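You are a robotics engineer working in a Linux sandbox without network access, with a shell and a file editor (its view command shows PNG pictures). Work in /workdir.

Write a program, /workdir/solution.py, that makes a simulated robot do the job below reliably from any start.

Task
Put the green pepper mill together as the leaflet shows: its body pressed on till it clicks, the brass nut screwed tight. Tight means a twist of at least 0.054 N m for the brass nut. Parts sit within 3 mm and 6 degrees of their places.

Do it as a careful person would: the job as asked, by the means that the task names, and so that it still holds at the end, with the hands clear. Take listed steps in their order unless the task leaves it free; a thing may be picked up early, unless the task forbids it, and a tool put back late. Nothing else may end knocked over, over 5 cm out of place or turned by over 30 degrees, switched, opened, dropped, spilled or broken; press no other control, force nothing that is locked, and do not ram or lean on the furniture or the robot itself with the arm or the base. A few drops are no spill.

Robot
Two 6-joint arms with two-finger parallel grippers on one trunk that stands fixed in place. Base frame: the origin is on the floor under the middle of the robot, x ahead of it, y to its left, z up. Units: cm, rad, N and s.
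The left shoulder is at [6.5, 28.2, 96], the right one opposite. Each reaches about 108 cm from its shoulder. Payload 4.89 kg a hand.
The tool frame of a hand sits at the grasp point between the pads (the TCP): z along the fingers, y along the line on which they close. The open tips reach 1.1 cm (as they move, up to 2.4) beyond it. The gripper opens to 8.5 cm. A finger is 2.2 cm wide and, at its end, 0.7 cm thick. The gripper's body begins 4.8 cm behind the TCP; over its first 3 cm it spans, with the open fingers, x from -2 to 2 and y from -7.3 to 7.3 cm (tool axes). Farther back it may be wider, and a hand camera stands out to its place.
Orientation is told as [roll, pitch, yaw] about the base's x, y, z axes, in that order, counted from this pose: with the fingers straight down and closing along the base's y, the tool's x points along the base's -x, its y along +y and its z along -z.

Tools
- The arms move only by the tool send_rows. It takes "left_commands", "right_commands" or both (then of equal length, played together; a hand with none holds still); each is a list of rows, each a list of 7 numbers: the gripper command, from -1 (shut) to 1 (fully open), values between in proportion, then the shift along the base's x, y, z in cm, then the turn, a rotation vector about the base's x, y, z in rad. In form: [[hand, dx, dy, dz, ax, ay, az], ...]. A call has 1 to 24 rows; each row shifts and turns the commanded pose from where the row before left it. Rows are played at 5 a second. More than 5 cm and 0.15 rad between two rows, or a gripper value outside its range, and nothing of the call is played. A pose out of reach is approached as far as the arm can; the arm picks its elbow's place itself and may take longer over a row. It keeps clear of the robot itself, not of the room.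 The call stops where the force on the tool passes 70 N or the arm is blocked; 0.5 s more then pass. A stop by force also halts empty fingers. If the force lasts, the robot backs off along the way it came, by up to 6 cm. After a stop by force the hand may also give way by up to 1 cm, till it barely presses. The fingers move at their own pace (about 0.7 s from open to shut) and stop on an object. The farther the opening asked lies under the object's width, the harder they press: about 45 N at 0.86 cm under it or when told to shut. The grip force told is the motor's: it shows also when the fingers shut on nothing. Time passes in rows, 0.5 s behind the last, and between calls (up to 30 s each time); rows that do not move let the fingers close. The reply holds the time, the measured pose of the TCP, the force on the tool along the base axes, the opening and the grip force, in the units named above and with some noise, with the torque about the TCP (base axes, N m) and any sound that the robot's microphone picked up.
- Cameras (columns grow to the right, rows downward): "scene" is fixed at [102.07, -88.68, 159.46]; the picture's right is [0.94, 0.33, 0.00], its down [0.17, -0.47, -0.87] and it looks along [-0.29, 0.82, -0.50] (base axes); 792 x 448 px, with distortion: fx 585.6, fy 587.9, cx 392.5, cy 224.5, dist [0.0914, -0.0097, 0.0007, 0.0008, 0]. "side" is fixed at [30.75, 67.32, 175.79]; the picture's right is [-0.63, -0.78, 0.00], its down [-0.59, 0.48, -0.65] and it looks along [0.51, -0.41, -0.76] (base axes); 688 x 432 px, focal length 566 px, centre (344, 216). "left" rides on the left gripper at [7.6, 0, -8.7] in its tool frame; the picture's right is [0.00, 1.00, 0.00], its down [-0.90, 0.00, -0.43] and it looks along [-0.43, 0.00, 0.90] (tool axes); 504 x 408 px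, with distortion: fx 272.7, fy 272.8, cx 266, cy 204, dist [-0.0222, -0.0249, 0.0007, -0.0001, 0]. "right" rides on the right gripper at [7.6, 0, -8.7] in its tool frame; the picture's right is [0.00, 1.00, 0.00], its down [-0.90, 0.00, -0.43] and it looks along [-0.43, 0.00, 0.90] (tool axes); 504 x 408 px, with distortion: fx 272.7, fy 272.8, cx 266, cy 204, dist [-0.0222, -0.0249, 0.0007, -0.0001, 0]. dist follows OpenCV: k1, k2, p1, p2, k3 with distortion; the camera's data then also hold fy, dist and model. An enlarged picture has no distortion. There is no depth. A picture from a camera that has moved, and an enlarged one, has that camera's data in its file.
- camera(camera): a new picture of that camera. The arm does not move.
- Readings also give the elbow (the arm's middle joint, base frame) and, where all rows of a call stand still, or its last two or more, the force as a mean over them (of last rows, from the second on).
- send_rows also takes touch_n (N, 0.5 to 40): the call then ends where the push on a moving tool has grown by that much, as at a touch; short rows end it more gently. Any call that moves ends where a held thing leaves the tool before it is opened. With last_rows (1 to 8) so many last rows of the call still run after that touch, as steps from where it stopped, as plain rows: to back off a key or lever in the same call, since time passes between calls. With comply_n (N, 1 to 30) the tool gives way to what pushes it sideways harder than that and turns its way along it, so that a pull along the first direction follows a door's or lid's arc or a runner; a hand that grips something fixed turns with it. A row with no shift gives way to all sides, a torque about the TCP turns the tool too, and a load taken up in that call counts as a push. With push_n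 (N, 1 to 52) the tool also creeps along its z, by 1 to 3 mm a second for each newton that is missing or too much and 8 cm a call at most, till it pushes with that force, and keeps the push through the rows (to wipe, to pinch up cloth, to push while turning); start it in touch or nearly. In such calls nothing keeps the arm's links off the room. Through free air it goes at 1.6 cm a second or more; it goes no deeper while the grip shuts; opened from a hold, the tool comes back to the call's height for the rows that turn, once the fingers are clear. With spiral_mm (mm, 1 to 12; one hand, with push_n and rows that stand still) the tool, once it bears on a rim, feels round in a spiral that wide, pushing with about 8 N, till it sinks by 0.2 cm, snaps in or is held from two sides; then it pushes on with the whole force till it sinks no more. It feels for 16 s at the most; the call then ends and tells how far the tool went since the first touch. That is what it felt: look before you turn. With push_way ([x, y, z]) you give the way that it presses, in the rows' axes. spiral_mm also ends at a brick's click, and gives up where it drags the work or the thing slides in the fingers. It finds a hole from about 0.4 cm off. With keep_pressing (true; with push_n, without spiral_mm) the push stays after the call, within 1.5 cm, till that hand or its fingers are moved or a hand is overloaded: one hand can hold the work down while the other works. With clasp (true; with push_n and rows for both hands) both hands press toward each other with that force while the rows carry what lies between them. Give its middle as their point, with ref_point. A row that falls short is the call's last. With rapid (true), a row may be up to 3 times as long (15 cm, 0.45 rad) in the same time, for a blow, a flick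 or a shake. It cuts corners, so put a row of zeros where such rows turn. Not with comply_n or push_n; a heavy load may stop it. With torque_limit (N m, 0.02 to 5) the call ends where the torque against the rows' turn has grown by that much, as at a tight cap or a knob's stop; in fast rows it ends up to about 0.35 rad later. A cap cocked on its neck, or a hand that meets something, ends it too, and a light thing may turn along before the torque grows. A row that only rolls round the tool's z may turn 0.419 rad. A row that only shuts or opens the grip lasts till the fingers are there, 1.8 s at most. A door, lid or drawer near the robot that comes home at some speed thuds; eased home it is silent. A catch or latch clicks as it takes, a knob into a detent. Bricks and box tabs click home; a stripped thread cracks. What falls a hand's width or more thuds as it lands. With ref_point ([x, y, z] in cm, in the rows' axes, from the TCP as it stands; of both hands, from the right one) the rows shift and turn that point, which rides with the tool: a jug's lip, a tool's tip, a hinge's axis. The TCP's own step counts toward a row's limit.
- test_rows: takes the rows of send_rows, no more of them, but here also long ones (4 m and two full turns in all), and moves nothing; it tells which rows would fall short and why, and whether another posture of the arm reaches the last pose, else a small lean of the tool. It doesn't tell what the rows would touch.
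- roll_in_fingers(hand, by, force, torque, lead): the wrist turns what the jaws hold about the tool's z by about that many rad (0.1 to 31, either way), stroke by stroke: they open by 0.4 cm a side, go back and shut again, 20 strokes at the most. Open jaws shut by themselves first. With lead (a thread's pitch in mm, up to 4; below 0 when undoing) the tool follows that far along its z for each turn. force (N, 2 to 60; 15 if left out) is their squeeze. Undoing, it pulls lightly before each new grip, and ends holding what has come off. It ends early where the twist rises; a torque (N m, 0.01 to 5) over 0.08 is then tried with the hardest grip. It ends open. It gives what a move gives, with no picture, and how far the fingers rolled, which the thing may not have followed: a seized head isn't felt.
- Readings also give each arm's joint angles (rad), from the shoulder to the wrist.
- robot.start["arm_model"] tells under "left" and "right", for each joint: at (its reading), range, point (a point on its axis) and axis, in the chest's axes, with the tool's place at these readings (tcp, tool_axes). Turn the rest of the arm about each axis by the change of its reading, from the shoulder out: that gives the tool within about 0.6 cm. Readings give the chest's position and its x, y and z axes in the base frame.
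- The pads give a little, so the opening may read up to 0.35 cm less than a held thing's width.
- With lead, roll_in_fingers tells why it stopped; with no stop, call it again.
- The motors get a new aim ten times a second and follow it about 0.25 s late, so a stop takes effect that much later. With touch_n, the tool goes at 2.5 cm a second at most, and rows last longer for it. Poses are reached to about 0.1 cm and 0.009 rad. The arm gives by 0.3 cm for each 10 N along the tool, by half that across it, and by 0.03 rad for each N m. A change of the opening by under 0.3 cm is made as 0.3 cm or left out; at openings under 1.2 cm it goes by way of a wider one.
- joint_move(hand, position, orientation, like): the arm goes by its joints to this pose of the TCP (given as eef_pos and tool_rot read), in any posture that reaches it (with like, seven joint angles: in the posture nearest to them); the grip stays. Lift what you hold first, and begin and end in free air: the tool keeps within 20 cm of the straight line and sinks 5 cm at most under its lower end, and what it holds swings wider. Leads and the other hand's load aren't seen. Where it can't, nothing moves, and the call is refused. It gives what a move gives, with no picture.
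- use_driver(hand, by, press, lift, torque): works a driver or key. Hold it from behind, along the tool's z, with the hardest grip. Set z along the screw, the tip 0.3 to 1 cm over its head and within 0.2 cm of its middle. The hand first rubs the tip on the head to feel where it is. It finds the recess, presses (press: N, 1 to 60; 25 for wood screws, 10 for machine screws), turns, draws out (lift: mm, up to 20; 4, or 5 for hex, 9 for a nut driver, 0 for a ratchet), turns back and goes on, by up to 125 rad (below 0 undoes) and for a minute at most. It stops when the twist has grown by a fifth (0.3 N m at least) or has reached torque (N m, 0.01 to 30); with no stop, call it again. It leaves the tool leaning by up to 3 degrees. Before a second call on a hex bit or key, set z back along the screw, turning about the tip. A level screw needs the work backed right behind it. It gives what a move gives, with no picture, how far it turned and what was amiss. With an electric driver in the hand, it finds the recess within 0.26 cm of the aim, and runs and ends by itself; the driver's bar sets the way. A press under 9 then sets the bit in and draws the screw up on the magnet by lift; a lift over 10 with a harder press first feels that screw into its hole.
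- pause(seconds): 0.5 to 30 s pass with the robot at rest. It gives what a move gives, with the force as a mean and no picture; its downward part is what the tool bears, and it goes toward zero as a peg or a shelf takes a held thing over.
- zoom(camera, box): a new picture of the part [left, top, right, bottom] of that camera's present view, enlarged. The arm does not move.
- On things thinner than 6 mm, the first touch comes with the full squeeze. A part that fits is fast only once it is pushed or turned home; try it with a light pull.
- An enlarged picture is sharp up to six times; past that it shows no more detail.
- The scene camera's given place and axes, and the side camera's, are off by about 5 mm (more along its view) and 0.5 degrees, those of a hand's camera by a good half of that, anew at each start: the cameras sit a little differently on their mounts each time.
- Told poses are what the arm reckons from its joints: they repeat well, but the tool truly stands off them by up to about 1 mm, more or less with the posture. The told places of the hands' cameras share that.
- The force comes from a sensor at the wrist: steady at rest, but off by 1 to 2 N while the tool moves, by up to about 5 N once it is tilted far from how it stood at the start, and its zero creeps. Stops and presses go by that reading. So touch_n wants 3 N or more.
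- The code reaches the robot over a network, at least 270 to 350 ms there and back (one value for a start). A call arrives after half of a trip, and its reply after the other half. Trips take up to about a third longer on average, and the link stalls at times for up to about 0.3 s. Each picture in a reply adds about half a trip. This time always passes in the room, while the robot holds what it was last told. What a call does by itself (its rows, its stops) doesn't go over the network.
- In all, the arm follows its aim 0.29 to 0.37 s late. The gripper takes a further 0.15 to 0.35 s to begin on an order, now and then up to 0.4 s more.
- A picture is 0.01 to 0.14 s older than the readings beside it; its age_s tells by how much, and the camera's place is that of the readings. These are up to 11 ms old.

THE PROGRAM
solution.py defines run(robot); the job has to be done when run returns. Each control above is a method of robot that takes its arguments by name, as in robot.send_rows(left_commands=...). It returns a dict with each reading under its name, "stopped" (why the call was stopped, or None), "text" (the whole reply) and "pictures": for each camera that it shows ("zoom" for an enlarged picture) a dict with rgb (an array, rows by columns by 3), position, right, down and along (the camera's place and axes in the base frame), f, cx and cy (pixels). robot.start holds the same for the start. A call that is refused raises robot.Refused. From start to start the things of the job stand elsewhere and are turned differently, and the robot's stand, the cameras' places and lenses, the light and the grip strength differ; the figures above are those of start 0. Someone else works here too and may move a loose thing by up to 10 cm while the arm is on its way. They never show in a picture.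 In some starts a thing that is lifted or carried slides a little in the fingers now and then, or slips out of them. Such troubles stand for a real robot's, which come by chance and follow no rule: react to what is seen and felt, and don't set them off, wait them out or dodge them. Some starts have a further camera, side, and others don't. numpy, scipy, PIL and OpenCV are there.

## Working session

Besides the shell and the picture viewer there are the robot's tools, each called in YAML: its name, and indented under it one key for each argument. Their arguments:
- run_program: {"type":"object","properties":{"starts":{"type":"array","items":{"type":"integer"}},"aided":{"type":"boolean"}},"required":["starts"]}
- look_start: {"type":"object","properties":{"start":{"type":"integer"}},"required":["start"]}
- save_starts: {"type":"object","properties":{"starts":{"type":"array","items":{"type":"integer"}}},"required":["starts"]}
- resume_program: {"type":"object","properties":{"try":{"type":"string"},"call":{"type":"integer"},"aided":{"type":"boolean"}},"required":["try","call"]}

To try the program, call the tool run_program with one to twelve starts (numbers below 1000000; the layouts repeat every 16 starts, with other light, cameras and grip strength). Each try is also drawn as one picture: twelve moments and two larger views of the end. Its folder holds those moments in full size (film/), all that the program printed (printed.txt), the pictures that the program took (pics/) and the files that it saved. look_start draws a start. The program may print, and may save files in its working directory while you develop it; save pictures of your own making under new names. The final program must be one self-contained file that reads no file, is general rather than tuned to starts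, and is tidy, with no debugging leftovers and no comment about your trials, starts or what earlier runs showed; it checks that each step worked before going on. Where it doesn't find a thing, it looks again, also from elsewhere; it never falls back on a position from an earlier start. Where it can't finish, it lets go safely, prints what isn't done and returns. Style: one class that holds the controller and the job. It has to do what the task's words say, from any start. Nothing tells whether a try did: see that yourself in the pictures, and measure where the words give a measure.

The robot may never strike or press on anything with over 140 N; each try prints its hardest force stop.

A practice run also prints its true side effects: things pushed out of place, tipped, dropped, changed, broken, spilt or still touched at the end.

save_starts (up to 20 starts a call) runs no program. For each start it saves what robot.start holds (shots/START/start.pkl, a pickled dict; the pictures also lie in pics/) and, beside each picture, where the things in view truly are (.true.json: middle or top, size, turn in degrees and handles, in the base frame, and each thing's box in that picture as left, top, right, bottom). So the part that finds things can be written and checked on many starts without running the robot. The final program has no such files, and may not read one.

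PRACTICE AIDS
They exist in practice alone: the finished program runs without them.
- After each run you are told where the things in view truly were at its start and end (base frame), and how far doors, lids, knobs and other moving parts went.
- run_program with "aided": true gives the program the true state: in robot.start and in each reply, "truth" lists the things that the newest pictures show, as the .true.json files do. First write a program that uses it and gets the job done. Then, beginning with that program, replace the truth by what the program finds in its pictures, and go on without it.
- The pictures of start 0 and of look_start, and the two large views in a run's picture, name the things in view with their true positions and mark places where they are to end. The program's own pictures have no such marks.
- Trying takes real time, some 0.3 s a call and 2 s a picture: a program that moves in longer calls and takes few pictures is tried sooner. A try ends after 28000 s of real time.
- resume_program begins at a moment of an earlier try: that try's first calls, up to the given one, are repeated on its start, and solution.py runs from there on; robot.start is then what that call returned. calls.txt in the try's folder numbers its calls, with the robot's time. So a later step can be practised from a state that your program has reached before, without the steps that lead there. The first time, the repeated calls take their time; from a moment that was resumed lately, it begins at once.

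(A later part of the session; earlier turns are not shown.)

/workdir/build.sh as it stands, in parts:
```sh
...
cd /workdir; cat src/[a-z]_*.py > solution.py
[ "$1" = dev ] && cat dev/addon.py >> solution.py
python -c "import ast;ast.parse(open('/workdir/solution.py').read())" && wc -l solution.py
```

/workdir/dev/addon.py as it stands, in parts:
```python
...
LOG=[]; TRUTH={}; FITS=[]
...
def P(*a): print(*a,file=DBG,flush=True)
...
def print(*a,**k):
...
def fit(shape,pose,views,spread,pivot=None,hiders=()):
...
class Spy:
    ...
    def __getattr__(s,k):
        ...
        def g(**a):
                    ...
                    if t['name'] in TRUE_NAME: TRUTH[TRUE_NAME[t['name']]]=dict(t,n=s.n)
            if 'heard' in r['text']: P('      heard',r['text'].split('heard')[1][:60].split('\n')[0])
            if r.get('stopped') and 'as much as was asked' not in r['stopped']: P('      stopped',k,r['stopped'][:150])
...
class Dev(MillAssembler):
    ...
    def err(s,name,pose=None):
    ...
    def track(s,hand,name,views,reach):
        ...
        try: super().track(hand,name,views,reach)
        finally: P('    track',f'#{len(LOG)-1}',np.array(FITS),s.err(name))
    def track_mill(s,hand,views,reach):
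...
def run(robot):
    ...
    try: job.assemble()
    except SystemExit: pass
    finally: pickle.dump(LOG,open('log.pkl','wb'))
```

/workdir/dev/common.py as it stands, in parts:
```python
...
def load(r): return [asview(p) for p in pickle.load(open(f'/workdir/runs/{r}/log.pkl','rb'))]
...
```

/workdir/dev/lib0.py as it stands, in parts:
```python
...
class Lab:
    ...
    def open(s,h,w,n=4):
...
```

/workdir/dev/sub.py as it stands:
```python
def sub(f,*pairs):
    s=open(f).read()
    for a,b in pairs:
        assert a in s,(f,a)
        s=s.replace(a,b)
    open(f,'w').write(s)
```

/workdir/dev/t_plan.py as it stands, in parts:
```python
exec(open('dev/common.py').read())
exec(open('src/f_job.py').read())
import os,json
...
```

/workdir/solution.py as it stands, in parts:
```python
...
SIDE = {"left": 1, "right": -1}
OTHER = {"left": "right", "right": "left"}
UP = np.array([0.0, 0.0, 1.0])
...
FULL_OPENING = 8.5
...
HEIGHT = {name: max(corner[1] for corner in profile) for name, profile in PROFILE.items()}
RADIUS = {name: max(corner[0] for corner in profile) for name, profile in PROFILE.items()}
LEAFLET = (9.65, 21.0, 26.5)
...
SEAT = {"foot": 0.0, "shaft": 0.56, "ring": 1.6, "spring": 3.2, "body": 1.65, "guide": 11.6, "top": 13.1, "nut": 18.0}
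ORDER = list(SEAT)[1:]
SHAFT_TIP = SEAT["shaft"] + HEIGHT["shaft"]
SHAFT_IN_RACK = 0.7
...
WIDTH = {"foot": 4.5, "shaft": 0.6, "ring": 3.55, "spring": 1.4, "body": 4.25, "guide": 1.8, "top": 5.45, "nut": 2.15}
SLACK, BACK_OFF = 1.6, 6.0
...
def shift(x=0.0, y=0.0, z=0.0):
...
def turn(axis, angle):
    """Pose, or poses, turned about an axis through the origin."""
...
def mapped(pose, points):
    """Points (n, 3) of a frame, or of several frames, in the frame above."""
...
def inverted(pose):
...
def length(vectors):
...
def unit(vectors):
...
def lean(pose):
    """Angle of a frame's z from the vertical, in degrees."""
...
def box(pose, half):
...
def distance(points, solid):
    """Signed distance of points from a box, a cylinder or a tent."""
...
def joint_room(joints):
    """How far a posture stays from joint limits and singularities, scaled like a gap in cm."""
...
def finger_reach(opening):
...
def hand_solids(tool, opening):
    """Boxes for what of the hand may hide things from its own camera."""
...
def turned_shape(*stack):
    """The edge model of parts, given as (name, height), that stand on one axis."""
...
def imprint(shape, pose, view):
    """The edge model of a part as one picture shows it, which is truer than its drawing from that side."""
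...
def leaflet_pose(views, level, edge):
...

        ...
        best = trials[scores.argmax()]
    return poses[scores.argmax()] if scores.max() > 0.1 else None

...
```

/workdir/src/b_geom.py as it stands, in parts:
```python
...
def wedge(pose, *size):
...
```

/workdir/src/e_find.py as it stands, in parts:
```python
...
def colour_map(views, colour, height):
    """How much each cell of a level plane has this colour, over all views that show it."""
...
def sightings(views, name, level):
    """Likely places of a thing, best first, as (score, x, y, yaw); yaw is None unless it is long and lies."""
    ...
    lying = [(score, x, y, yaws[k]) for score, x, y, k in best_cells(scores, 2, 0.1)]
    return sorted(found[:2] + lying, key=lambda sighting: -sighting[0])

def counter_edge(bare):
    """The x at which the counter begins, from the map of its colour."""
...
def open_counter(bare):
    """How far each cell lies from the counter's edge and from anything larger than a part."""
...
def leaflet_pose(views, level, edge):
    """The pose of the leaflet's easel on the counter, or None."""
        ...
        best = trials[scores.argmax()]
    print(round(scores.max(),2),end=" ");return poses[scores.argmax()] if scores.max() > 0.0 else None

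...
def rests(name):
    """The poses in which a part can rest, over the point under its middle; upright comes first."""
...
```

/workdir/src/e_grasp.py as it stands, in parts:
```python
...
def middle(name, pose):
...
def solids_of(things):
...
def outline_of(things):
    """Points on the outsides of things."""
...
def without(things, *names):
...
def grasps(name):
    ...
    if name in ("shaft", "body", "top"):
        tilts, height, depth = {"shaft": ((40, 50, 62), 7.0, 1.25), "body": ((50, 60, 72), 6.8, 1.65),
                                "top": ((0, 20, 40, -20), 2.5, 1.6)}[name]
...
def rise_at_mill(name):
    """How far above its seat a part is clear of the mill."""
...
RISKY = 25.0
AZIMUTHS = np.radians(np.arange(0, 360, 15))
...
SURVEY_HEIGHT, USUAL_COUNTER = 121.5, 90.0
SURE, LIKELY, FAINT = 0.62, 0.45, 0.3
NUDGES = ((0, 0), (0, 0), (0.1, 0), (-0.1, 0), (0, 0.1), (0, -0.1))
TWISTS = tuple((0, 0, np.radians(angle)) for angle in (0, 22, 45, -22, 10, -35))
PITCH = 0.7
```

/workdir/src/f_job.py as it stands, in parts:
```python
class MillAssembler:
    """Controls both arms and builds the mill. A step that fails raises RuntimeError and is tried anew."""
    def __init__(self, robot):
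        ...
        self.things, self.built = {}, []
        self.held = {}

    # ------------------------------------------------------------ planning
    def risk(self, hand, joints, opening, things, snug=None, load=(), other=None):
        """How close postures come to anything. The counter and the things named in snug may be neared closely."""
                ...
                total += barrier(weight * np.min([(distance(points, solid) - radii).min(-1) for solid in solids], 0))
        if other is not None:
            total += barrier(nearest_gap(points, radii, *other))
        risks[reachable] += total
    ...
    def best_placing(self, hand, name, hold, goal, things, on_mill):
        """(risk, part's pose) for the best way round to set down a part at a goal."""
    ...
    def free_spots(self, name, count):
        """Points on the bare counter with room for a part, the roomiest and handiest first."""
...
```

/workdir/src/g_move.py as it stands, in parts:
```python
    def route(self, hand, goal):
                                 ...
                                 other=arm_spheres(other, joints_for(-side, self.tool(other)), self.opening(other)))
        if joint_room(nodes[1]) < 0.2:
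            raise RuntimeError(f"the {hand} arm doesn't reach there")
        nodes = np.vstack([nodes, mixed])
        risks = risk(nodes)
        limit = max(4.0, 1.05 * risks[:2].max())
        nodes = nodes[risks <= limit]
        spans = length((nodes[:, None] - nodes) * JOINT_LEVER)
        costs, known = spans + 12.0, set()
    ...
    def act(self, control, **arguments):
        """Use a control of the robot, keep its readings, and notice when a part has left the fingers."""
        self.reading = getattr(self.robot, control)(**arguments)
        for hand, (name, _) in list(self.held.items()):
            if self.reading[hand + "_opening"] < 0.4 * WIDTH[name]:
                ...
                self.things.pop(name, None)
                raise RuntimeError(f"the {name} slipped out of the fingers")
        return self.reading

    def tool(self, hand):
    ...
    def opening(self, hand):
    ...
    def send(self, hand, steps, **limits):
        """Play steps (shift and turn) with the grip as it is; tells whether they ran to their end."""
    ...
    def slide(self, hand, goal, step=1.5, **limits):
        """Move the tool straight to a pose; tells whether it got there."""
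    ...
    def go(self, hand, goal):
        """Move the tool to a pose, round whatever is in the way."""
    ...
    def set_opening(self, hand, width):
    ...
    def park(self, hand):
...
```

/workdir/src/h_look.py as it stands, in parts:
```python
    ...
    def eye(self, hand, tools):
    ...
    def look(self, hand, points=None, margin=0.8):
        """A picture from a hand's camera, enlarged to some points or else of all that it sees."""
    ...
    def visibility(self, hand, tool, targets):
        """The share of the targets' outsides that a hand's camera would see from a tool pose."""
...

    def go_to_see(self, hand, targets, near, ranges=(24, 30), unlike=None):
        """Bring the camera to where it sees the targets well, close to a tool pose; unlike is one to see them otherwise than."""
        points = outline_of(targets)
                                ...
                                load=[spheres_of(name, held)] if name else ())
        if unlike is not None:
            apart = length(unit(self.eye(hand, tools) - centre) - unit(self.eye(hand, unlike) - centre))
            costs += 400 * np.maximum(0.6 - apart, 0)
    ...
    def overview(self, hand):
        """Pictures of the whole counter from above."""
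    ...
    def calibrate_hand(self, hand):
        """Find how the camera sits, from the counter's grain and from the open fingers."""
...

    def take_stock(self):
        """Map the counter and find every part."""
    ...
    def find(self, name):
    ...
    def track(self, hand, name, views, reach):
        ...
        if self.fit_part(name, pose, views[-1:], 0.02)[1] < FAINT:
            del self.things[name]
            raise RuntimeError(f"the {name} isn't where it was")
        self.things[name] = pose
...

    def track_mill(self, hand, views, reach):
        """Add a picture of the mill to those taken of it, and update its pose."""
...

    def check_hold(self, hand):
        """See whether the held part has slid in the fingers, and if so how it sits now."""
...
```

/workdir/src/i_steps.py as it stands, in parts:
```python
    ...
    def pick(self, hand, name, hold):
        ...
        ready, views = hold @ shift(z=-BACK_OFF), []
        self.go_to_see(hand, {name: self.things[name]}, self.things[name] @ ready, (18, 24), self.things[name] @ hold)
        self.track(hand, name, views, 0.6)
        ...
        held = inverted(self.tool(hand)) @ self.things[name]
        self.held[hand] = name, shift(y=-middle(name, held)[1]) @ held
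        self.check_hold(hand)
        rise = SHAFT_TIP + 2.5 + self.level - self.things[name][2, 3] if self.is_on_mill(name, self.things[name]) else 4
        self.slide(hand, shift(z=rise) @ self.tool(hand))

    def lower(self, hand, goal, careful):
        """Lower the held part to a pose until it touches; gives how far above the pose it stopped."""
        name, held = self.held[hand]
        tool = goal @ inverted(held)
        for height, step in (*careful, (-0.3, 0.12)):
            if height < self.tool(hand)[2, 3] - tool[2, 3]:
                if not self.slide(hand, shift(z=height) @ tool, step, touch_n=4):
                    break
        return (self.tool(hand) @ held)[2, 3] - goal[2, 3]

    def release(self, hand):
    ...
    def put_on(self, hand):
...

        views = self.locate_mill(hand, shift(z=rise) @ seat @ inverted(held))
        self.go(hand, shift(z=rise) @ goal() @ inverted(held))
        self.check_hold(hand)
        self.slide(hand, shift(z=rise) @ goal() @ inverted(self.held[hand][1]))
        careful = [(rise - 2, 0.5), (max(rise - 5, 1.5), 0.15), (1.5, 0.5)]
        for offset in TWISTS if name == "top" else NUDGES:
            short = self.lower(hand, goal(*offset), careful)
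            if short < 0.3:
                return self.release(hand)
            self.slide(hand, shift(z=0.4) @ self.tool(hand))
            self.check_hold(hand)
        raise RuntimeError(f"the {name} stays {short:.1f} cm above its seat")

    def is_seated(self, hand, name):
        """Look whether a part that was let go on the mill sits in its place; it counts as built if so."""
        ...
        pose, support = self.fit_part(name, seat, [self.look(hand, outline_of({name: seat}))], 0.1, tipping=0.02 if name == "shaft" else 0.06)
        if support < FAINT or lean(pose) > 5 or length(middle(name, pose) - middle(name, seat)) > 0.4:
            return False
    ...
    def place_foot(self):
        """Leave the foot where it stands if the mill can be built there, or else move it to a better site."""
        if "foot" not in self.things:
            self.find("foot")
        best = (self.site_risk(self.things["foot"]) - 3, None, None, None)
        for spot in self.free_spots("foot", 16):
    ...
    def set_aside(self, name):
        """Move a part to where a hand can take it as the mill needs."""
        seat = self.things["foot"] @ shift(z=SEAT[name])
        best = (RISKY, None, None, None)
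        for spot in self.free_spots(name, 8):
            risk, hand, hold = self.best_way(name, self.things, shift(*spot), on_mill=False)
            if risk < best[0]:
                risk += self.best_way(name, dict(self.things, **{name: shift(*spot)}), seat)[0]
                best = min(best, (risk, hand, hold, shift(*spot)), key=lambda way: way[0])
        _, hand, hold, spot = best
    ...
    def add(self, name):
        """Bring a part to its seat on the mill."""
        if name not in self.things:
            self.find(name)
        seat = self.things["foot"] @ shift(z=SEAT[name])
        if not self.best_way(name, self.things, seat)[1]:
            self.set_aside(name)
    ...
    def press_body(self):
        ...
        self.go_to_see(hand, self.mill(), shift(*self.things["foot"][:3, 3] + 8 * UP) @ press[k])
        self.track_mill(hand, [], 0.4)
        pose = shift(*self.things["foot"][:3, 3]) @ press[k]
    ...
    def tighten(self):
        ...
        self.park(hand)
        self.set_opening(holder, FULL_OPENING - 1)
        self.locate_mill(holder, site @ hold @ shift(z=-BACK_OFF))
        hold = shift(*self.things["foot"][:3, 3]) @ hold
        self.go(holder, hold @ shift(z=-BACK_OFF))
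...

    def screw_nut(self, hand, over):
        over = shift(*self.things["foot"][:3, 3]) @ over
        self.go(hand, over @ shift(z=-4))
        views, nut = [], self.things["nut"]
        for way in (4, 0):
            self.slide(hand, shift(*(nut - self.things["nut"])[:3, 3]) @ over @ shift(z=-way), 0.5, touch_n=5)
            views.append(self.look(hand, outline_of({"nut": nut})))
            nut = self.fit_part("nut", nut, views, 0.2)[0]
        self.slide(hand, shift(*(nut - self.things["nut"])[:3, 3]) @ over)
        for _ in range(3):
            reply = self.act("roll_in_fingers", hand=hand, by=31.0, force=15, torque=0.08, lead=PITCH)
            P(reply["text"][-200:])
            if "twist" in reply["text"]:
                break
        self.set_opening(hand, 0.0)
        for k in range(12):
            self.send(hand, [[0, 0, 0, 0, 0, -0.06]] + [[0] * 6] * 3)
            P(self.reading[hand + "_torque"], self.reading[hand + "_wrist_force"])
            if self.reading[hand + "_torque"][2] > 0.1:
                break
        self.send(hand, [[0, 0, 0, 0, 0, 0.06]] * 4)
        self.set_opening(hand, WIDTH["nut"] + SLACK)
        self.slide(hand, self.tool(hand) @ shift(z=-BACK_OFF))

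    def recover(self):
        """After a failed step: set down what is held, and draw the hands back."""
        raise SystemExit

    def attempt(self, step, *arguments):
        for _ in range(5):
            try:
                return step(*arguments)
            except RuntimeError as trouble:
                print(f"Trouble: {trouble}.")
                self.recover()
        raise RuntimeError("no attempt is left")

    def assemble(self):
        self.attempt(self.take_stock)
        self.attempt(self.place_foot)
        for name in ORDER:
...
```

View /workdir/pics/a.png

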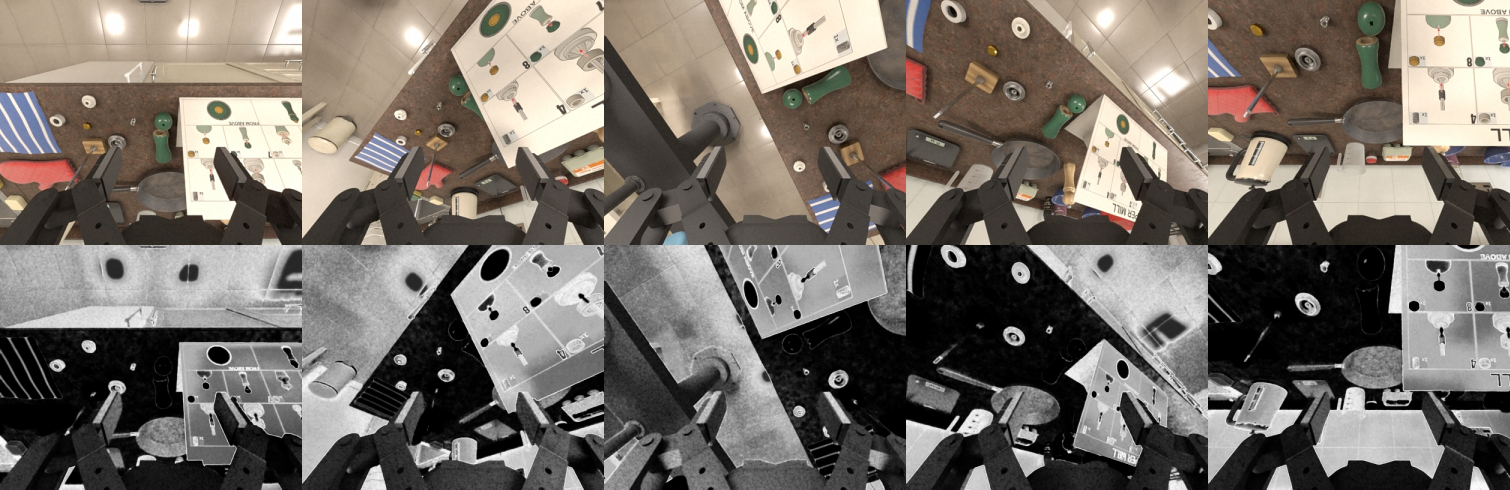

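```bash
cd /workdir && python - <<'E'
import sys,re; sys.path.insert(0,'dev')
from sub import sub
sub('src/e_find.py',('print(round(scores.max(),2),end=" ");return poses[scores.argmax()] if scores.max() > 0.0 else None','return poses[scores.argmax()] if scores.max() > 0.1 else None'),
 ('return sorted(found[:2] + lying, key=lambda sighting: -sighting[0])','return found[:1] + lying + found[1:2] if name == "shaft" else sorted(found[:2] + lying, reverse=True, key=lambda s: s[0])'))
sub('src/e_grasp.py',('6.8, 1.65','6.3, 1.65'),('PITCH = 0.7\n','PITCH, NUT_TRAVEL = 0.7, 0.5\nSEARCH_ORDER = ("shaft", "body", "top", "foot", "guide", "ring", "nut", "spring")\n'))
sub('src/f_job.py',('        self.held = {}\n','        self.held, self.imprint = {}, None\n'),
('''        if other is not None:
''','''        if load:
            total += np.clip(self.edge + 3 - points[:, -len(load[0]):, 0].mean(1), 0, 2)
        if other is not None:
'''))
sub('src/g_move.py',('''        self.reading = getattr(self.robot, control)(**arguments)
''','''        self.reading = reply = getattr(self.robot, control)(**arguments)
        if self.held and "left the tool" in str(reply["stopped"]):
            self.reading = self.robot.pause(seconds=1.0)
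'''),('''fingers")
        return self.reading
''','''fingers")
        return reply
'''),
('''        if joint_room(nodes[1]) < 0.2:
            raise RuntimeError(f"the {hand} arm doesn't reach there")
        nodes = np.vstack([nodes, mixed])
        risks = risk(nodes)
''','''        nodes = np.vstack([nodes, mixed])
        risks = risk(nodes)
        if risks[1] > 8 * RISKY:
            raise RuntimeError(f"the {hand} arm can't go there")
'''))
s=open('src/h_look.py').read()
a=s.index('    def take_stock'); 
s=s[:a]+'''    def map_counter(self):
        """Calibrate both cameras, and find the counter, what stands round it, and every part."""
        views = [view for hand in ("right", "left") for view in self.calibrate_hand(hand)]
        bare = colour_map(views, "counter", self.level)
        self.edge, self.free_counter = counter_edge(bare), open_counter(bare)
        self.counter = [box(shift(self.edge + 39, 0, self.level / 2), (40, 200, self.level / 2))]
        self.furniture = [box(shift(self.edge + back + 20, 0, self.level), (20, 200, height))
                          for back, height in ((28, 9), (38, 30))]
        leaflet = leaflet_pose(views, self.level, self.edge)
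        if leaflet is not None:
            self.furniture.append(wedge(leaflet, *LEAFLET))
        self.take_stock("left", views)

    def take_stock(self, hand, views=()):
        """Find the mill and all loose parts; for those that one hand doesn't find, the other looks too."""
        missing = [name for name in SEARCH_ORDER if name not in self.built[1:]]
        for hand, views in ((hand, views), (OTHER[hand], ())):
            if missing:
                self.park(OTHER[hand])
                views = views or self.overview(hand)
                for _, x, y, _ in sightings(views, "rack", self.level)[:1]:
                    self.things["rack"] = shift(x, y, self.level)
                missing = [name for name in missing if not self.identify(hand, name, views)]
        if missing:
            raise RuntimeError(f"the {' and the '.join(missing)} can't be seen")

    def group(self, name, pose):
        """The poses of a part and, with the foot, of all that is built on it."""
        return {part: pose @ shift(z=SEAT[part]) for part in self.built} if name in self.built else {name: pose}

    def mill(self):
        return self.group("foot", self.things["foot"])

    def is_on_mill(self, name, pose):
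        return bool(self.built) and name != "foot" and length((middle(name, pose) - self.things["foot"][:3, 3])[:2]) < 2

    def fit_part(self, name, pose, views, reach, tipping=0.0):
        """(pose, support) of a part near a pose; it stays at rest unless it may tip."""
        parts = self.group(name, np.eye(4))
        turning = 0.25 * reach if 10 < lean(pose) < 170 or "shaft" in parts else 0.0
        others = without(self.things, "rack", *parts, *(part for part, _ in self.held.values()))
        return fit(turned_shape(*((part, place[2, 3]) for part, place in parts.items())), pose, views,
                   (reach, reach, 0.1 + tipping, tipping, tipping, turning), shift(*middle(name, pose)), solids_of(others))

    def guesses(self, name, views):
        """For each place where a part may be, the poses that it may have there."""
        if name in self.things and not self.is_on_mill(name, self.things[name]):
            yield [self.things[name]]
        if self.built and name == list(SEAT)[len(self.built)]:
            yield [self.things["foot"] @ shift(z=SEAT[name] + height) for height in (0, 0.8)]
        upright, *others = rests(name)
        lying = [rest for rest in others if lean(rest) < 170]
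        for _, x, y, yaw in sightings(views, "body" if name == "foot" and "body" in self.built else name, self.level):
            if name in self.built:
                poses = [upright]
            elif yaw is not None:
                poses = [turn("z", way) @ rest for rest in lying for way in (yaw, yaw + np.pi)]
            elif name == "shaft":
                poses = [shift(z=SHAFT_IN_RACK) @ turn("z", way) for way in np.radians([0, 22, 45, 67])]
            else:
                poses = [upright] + [rest for rest in others if lean(rest) >= 170]
                poses += [turn("z", way) @ rest for rest in lying for way in AZIMUTHS[::2] if name != "body"]
            taken = solids_of(without(self.things, "rack", *self.group(name, upright))) + self.furniture[1:]
            if x > self.edge - 2 and all(distance(np.array([x, y, self.level + 1]), solid) > 0 for solid in taken):
                yield [shift(x, y, self.level) @ pose for pose in poses]

    def identify(self, hand, name, views):
        """Look closely at the places where a part may be; tells whether it was found."""
        best, sure = (None, 0.0), SURE[name if name not in self.built[:-1] else "mill"]
        for poses in self.guesses(name, views):
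            target = self.group(name, poses[0])
            if self.visibility(hand, self.tool(hand), target) < 0.75:
                self.go_to_see(hand, target, self.tool(hand), (38, 44), lowest=self.level + SHAFT_TIP + 5)
            view = self.look(hand, outline_of(target), margin=2.0)
            for count, pose in enumerate(poses):
                pose, support = self.fit_part(name, pose, [view], 0.8 if name == "body" else 0.5,
                                              0.15 * self.is_on_mill(name, pose))
                best = max(best, (pose, support + 0.05 * (lean(pose) < 10)), key=lambda guess: guess[1])
                if count and best[1] > sure and name != "shaft":
                    break
            if best[1] > sure:
                break
        if best[1] > 0.75 * sure:
            self.things.update(self.group(name, best[0]))
        return best[1] > 0.75 * sure

    def track(self, hand, name, views, reach):
        """Add a picture of a loose part, or of the foot with all that is on it, to those taken; update its pose."""
        views.append(self.look(hand, outline_of(self.group(name, self.things[name])), margin=0.4 + reach))
        pose, _ = self.fit_part(name, self.things[name], views, reach, 0.1 * self.is_on_mill(name, self.things[name]))
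        if self.fit_part(name, pose, views[-1:], 0.02)[1] < 0.65 * SURE[name if name not in self.built[:-1] else "mill"]:
            raise RuntimeError(f"the {name} isn't where it was")
        self.things.update(self.group(name, pose))

    def locate_mill(self, hand, near):
        """Measure the mill's place from two sides; if it has been moved, look round for it first."""
        for last_try in (False, True):
            before, views = self.things["foot"], []
            try:
                for reach in (0.5, 0.2):
                    self.go_to_see(hand, self.mill(), near, unlike=views[0]["tool"] if views else None)
                    self.track(hand, "foot", views, reach)
                return
            except RuntimeError:
                if last_try or not self.identify(hand, "foot", [self.look(hand)]):
                    raise
                near = shift(*(self.things["foot"] - before)[:3, 3]) @ near

    def check_hold(self, hand):
        """See whether the held part has slid in the fingers, and if so how it sits now."""
        name, held = self.held[hand]
        points = outline_of({name: np.eye(4)}) * [1, 1, min(1, 8 / HEIGHT[name])]
        view = self.look(hand, mapped(self.tool(hand) @ held, points), margin=0.8)
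        view["hiders"] = hand_solids(view["tool"], view["opening"]) + (solids_of(self.mill()) if self.built else [])
        contact, drawn = view["tool"] @ shift(z=finger_reach(WIDTH[name]) - 0.8), turned_shape((name, 0.0))
        (same, kept), (slid, moved) = (
            fit(self.imprint or drawn, view["tool"] @ held, [view], spread, contact)
            for spread in ((0.015, 0.03, 0.015, 0.003, 0.003, 0.003), (0.35, 0.04, 0.35, 0.02, 0.15, 0.02)))
        before, after = (mapped(pose, points) - view["pose"][:3, 3] for pose in (same, slid))
        has_slid = moved > kept + 0.06 and length(np.cross(unit(before), after)).max() > (0.04 if self.imprint else 0.2)
        self.held[hand] = name, inverted(view["tool"]) @ (slid if has_slid else same)
        self.imprint = self.imprint or imprint(drawn, slid if has_slid else same, view)
        return has_slid
'''
s=s.replace('''ranges=(24, 30), unlike=None):
        """Bring the camera to where it sees the targets well, close to a tool pose; unlike is one to see them otherwise than."""''','''ranges=(24, 30), unlike=None, lowest=0.0):
        """Bring the camera to where it sees the targets well: close to one tool pose, from another side than a second."""''')
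s=s.replace('''        if unlike is not None:
''','''        costs += 400 * (np.minimum(tools[:, 2, 3], self.eye(hand, tools)[:, 2]) < lowest)
        if unlike is not None:
''')
open('src/h_look.py','w').write(s)
sub('src/e_grasp.py',('SURE, LIKELY, FAINT = 0.62, 0.45, 0.3\n','SURE = dict(dict.fromkeys(SEAT, 0.62), shaft=0.45, mill=0.4)\n'))
sub('src/i_steps.py',
('''        self.go_to_see(hand, {name: self.things[name]}, self.things''','''        self.go_to_see(hand, {name: self.things[name]}, self.things'''),
('''            del self.things[name]
''',''),
('''        self.held[hand] = name, shift(y=-middle(name, held)[1]) @ held
''','''        self.held[hand], self.imprint = (name, shift(y=-middle(name, held)[1]) @ held), None
'''),
('''        rise = SHAFT_TIP + 2.5 + self.level - self.things[name][2, 3] if self.is_on_mill(name, self.things[name]) else 4
        self.slide(hand, shift(z=rise) @ self.tool(hand))
''','''        self.lift(hand)

    def lift(self, hand):
        """Raise the held part clear of the counter or of the mill."""
        name, held = self.held[hand]
        pose = self.tool(hand) @ held
        clear = SEAT[name] + rise_at_mill(name) if self.is_on_mill(name, pose) else 4 + RADIUS[name] * (lean(pose) > 45)
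        self.slide(hand, shift(z=max(self.level + clear - pose[2, 3], 0)) @ self.tool(hand))
'''),
('''        views = self.locate_mill(hand, shift(z=rise) @ seat @ inverted(held))
        self.go(hand, shift(z=rise) @ goal() @ inverted(held))
        self.check_hold(hand)
        self.slide(hand, shift(z=rise) @ goal() @ inverted(self.held[hand][1]))
        careful = [(rise - 2, 0.5), (max(rise - 5, 1.5), 0.15), (1.5, 0.5)]
        for offset in TWISTS if name == "top" else NUDGES:
            short = self.lower(hand, goal(*offset), careful)
            if short < 0.3:
                return self.release(hand)
            self.slide(hand, shift(z=0.4) @ self.tool(hand))
            self.check_hold(hand)
''','''        self.locate_mill(hand, shift(z=rise) @ seat @ inverted(held))
        self.go(hand, shift(z=rise) @ goal() @ inverted(held))
        stages = [(rise, 0.5), (rise - 2, 0.5), (max(rise - 5, 1.5), 0.15), (1.5, 0.5), (-0.35, 0.12)]
        for offset in TWISTS if name == "top" else NUDGES:
            short = self.lower(hand, goal(*offset), stages)
            if short < -0.28:
                raise RuntimeError(f"there is no seat under the {name}")
            if short < 0.3:
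                return self.release(hand)
            self.slide(hand, shift(z=0.5) @ self.tool(hand))
'''),
('''    def lower(self, hand, goal, careful):
        """Lower the held part to a pose until it touches; gives how far above the pose it stopped."""
        name, held = self.held[hand]
        tool = goal @ inverted(held)
        for height, step in (*careful, (-0.3, 0.12)):
            if height < self.tool(hand)[2, 3] - tool[2, 3]:
                if not self.slide(hand, shift(z=height) @ tool, step, touch_n=4):
                    break
        return (self.tool(hand) @ held)[2, 3] - goal[2, 3]
''','''    def lower(self, hand, goal, stages):
        """Lower the held part to a pose, in stages (height, step), until it touches; gives how far above it stopped."""
        def height():
            return (self.tool(hand) @ self.held[hand][1])[2, 3] - goal[2, 3]

        def move(height, step):
            return self.slide(hand, shift(z=height) @ goal @ inverted(self.held[hand][1]), step, touch_n=4)

        for count, stage in enumerate(stage for stage in stages if stage[0] < height() - 0.2):
            if not count or stage == stages[-1]:
                self.check_hold(hand)
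                move(height(), 0.2)
            if not move(*stage):
                break
        return height()
'''),
('''        self.check_hold(hand)
        self.lower(hand, goal, [(0.8, 0.5)])
''','''        self.lower(hand, goal, [(1.0, 0.5), (-0.6, 0.12)])
'''),
('support < FAINT or lean','support < 0.65 * SURE[name] or lean'),
('''        if "foot" not in self.things:
            self.find("foot")
''',''),
('''        if name not in self.things:
            self.find(name)
        seat = self.things["foot"] @ shift(z=SEAT[name])
        if not self.best_way''','''        seat = self.things["foot"] @ shift(z=SEAT[name])
        if self.is_on_mill(name, self.things[name]):
            hand = max(SIDE, key=lambda hand: self.tool(hand)[0, 3])
            self.locate_mill(hand, self.tool(hand))
            if self.is_seated(hand, name):
                return
        if not self.best_way'''),
('self.track_mill(hand, [], 0.4)','self.track(hand, "foot", [], 0.4)'))
s=open('src/i_steps.py').read()
a=s.index('    def screw_nut')
s=s[:a]+'''    def screw_nut(self, hand, over):
        """Run the nut down, feel that it is tight, and turn the shaft back to the middle of its play in the top."""
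        self.go(hand, shift(*self.things["foot"][:3, 3]) @ over @ shift(z=-4))
        views, nut = [], self.mill()["nut"]

        def grip():
            return shift(*nut[:3, 3] - SEAT["nut"] * UP) @ over

        for way in (4, 0):
            self.slide(hand, grip() @ shift(z=-way), 0.5, touch_n=5)
            views.append(self.look(hand, outline_of({"nut": nut})))
            nut, _ = fit(turned_shape(("nut", 0.0)), nut, views, (0.2, 0.2, 0.2, 0, 0, 0))
        self.slide(hand, grip())
        if not any("twist" in str(self.act("roll_in_fingers", hand=hand, by=31.0, force=15, torque=0.08, lead=PITCH)["stopped"])
                   for _ in range(6)):
            raise RuntimeError("the nut turns without getting tight")
        self.set_opening(hand, 0.0)
        if abs(self.opening(hand) - WIDTH["nut"]) > 0.45:
            raise RuntimeError("the fingers didn't get the nut")
        slack = self.twist(hand, 0.0)
        if not any(self.twist(hand, -0.06) > slack + 0.1 for _ in range(12)):
            raise RuntimeError("the nut doesn't feel tight")
        self.twist(hand, 0.12), self.twist(hand, 0.12)
        self.let_go(hand)

    def twist(self, hand, angle):
        """Turn the tool about the vertical; gives the torque on it after that."""
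        self.send(hand, [[0, 0, 0, 0, 0, angle]] + [[0] * 6] * 4)
        return self.reading[hand + "_torque"][2]

    def let_go(self, hand):
        """Open the fingers a little, and draw the hand back."""
        self.set_opening(hand, self.opening(hand) + SLACK)
        self.slide(hand, self.tool(hand) @ shift(z=-BACK_OFF), 1.0)

    def clear_hands(self):
        """Set down what is held, and take both hands away."""
        for hand in sorted(SIDE, key=lambda hand: -self.tool(hand)[2, 3]):
            if hand in self.held:
                name, held = self.held[hand]
                self.lift(hand)
                ways = [(self.best_placing(hand, name, inverted(held), shift(*spot) @ rest, self.things, False)[0]
                         + 5 * (lean(rest) > 10), shift(*spot) @ rest) for spot in self.free_spots(name, 8) for rest in rests(name)]
                self.put_down(hand, min(ways, key=lambda way: way[0])[1])
            elif self.tool(hand)[2, 3] < self.level + SHAFT_TIP + 4:
                self.let_go(hand)
        for hand in SIDE:
            self.park(hand)

    def attempt(self, step, *arguments):
        """Do a step; if it fails, clear the hands, find everything anew and try again."""
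        for count in range(ATTEMPTS):
            try:
                if count:
                    self.clear_hands()
                    if step != self.map_counter:
                        self.take_stock("right" if count % 2 else "left")
                return step(*arguments)
            except (RuntimeError, self.robot.Refused) as trouble:
                print(f"Trouble: {trouble}.")
        raise RuntimeError("no attempt is left")

    def assemble(self):
        steps = [("find the parts", self.map_counter), ("place the foot", self.place_foot)]
        for name in ORDER:
            steps.append((f"put on the {name}", self.add, name))
            if name == "body":
                steps.append(("press the body home", self.press_body))
        steps.append(("tighten the nut", self.tighten))
        try:
            while steps:
                self.attempt(*steps[0][1:])
                del steps[0]
        except RuntimeError:
            print("Not done: " + ", ".join(step[0] for step in steps) + ".")
        self.attempt(self.clear_hands)


def run(robot):
    MillAssembler(robot).assemble()
'''
s=s.replace('''        self.set_opening(holder, FULL_OPENING - 1)
        self.slide(holder, self.tool(holder) @ shift(z=-BACK_OFF))
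''','''        self.let_go(holder)
''')
open('src/i_steps.py','w').write(s)
sub('src/e_grasp.py',('PITCH, NUT_TRAVEL = 0.7, 0.5\n','PITCH, NUT_TRAVEL = 0.7, 0.5\nATTEMPTS = 5\n'))
# dev add-on
s=open('dev/addon.py').read()
a=s.index('    def track_mill'); b=s.index('    def check_hold')
s=s[:a]+s[b:]
s=s.replace("finally: P('    track',f'#{len(LOG)-1}',np.array(FITS),s.err(name))","finally: P('    track',name,f'#{len(LOG)-1}',np.array(FITS),s.err(name))")
s=s.replace("    def is_seated(","""    def twist(s,hand,a):
        r=super().twist(hand,a); P('    twist',a,s.reading[hand+'_torque']); return r
    def is_seated(""")
s=s.replace("            if 'heard' in r['text']","            if k=='roll_in_fingers': P('      rolled',r['text'].split('fingers rolled:')[-1][:24].replace('\\n',' '),r[a['hand']+'_eef_pos'])\n            if 'heard' in r['text']")
s=s.replace("    except SystemExit: pass\n","    except Exception: P(traceback.format_exc()); raise\n")
open('dev/addon.py','w').write(s)
E
./build.sh dev; grep -n "FAINT\|LIKELY\|track_mill\|self.find(" solution.py
```

```text
1578 solution.py
```

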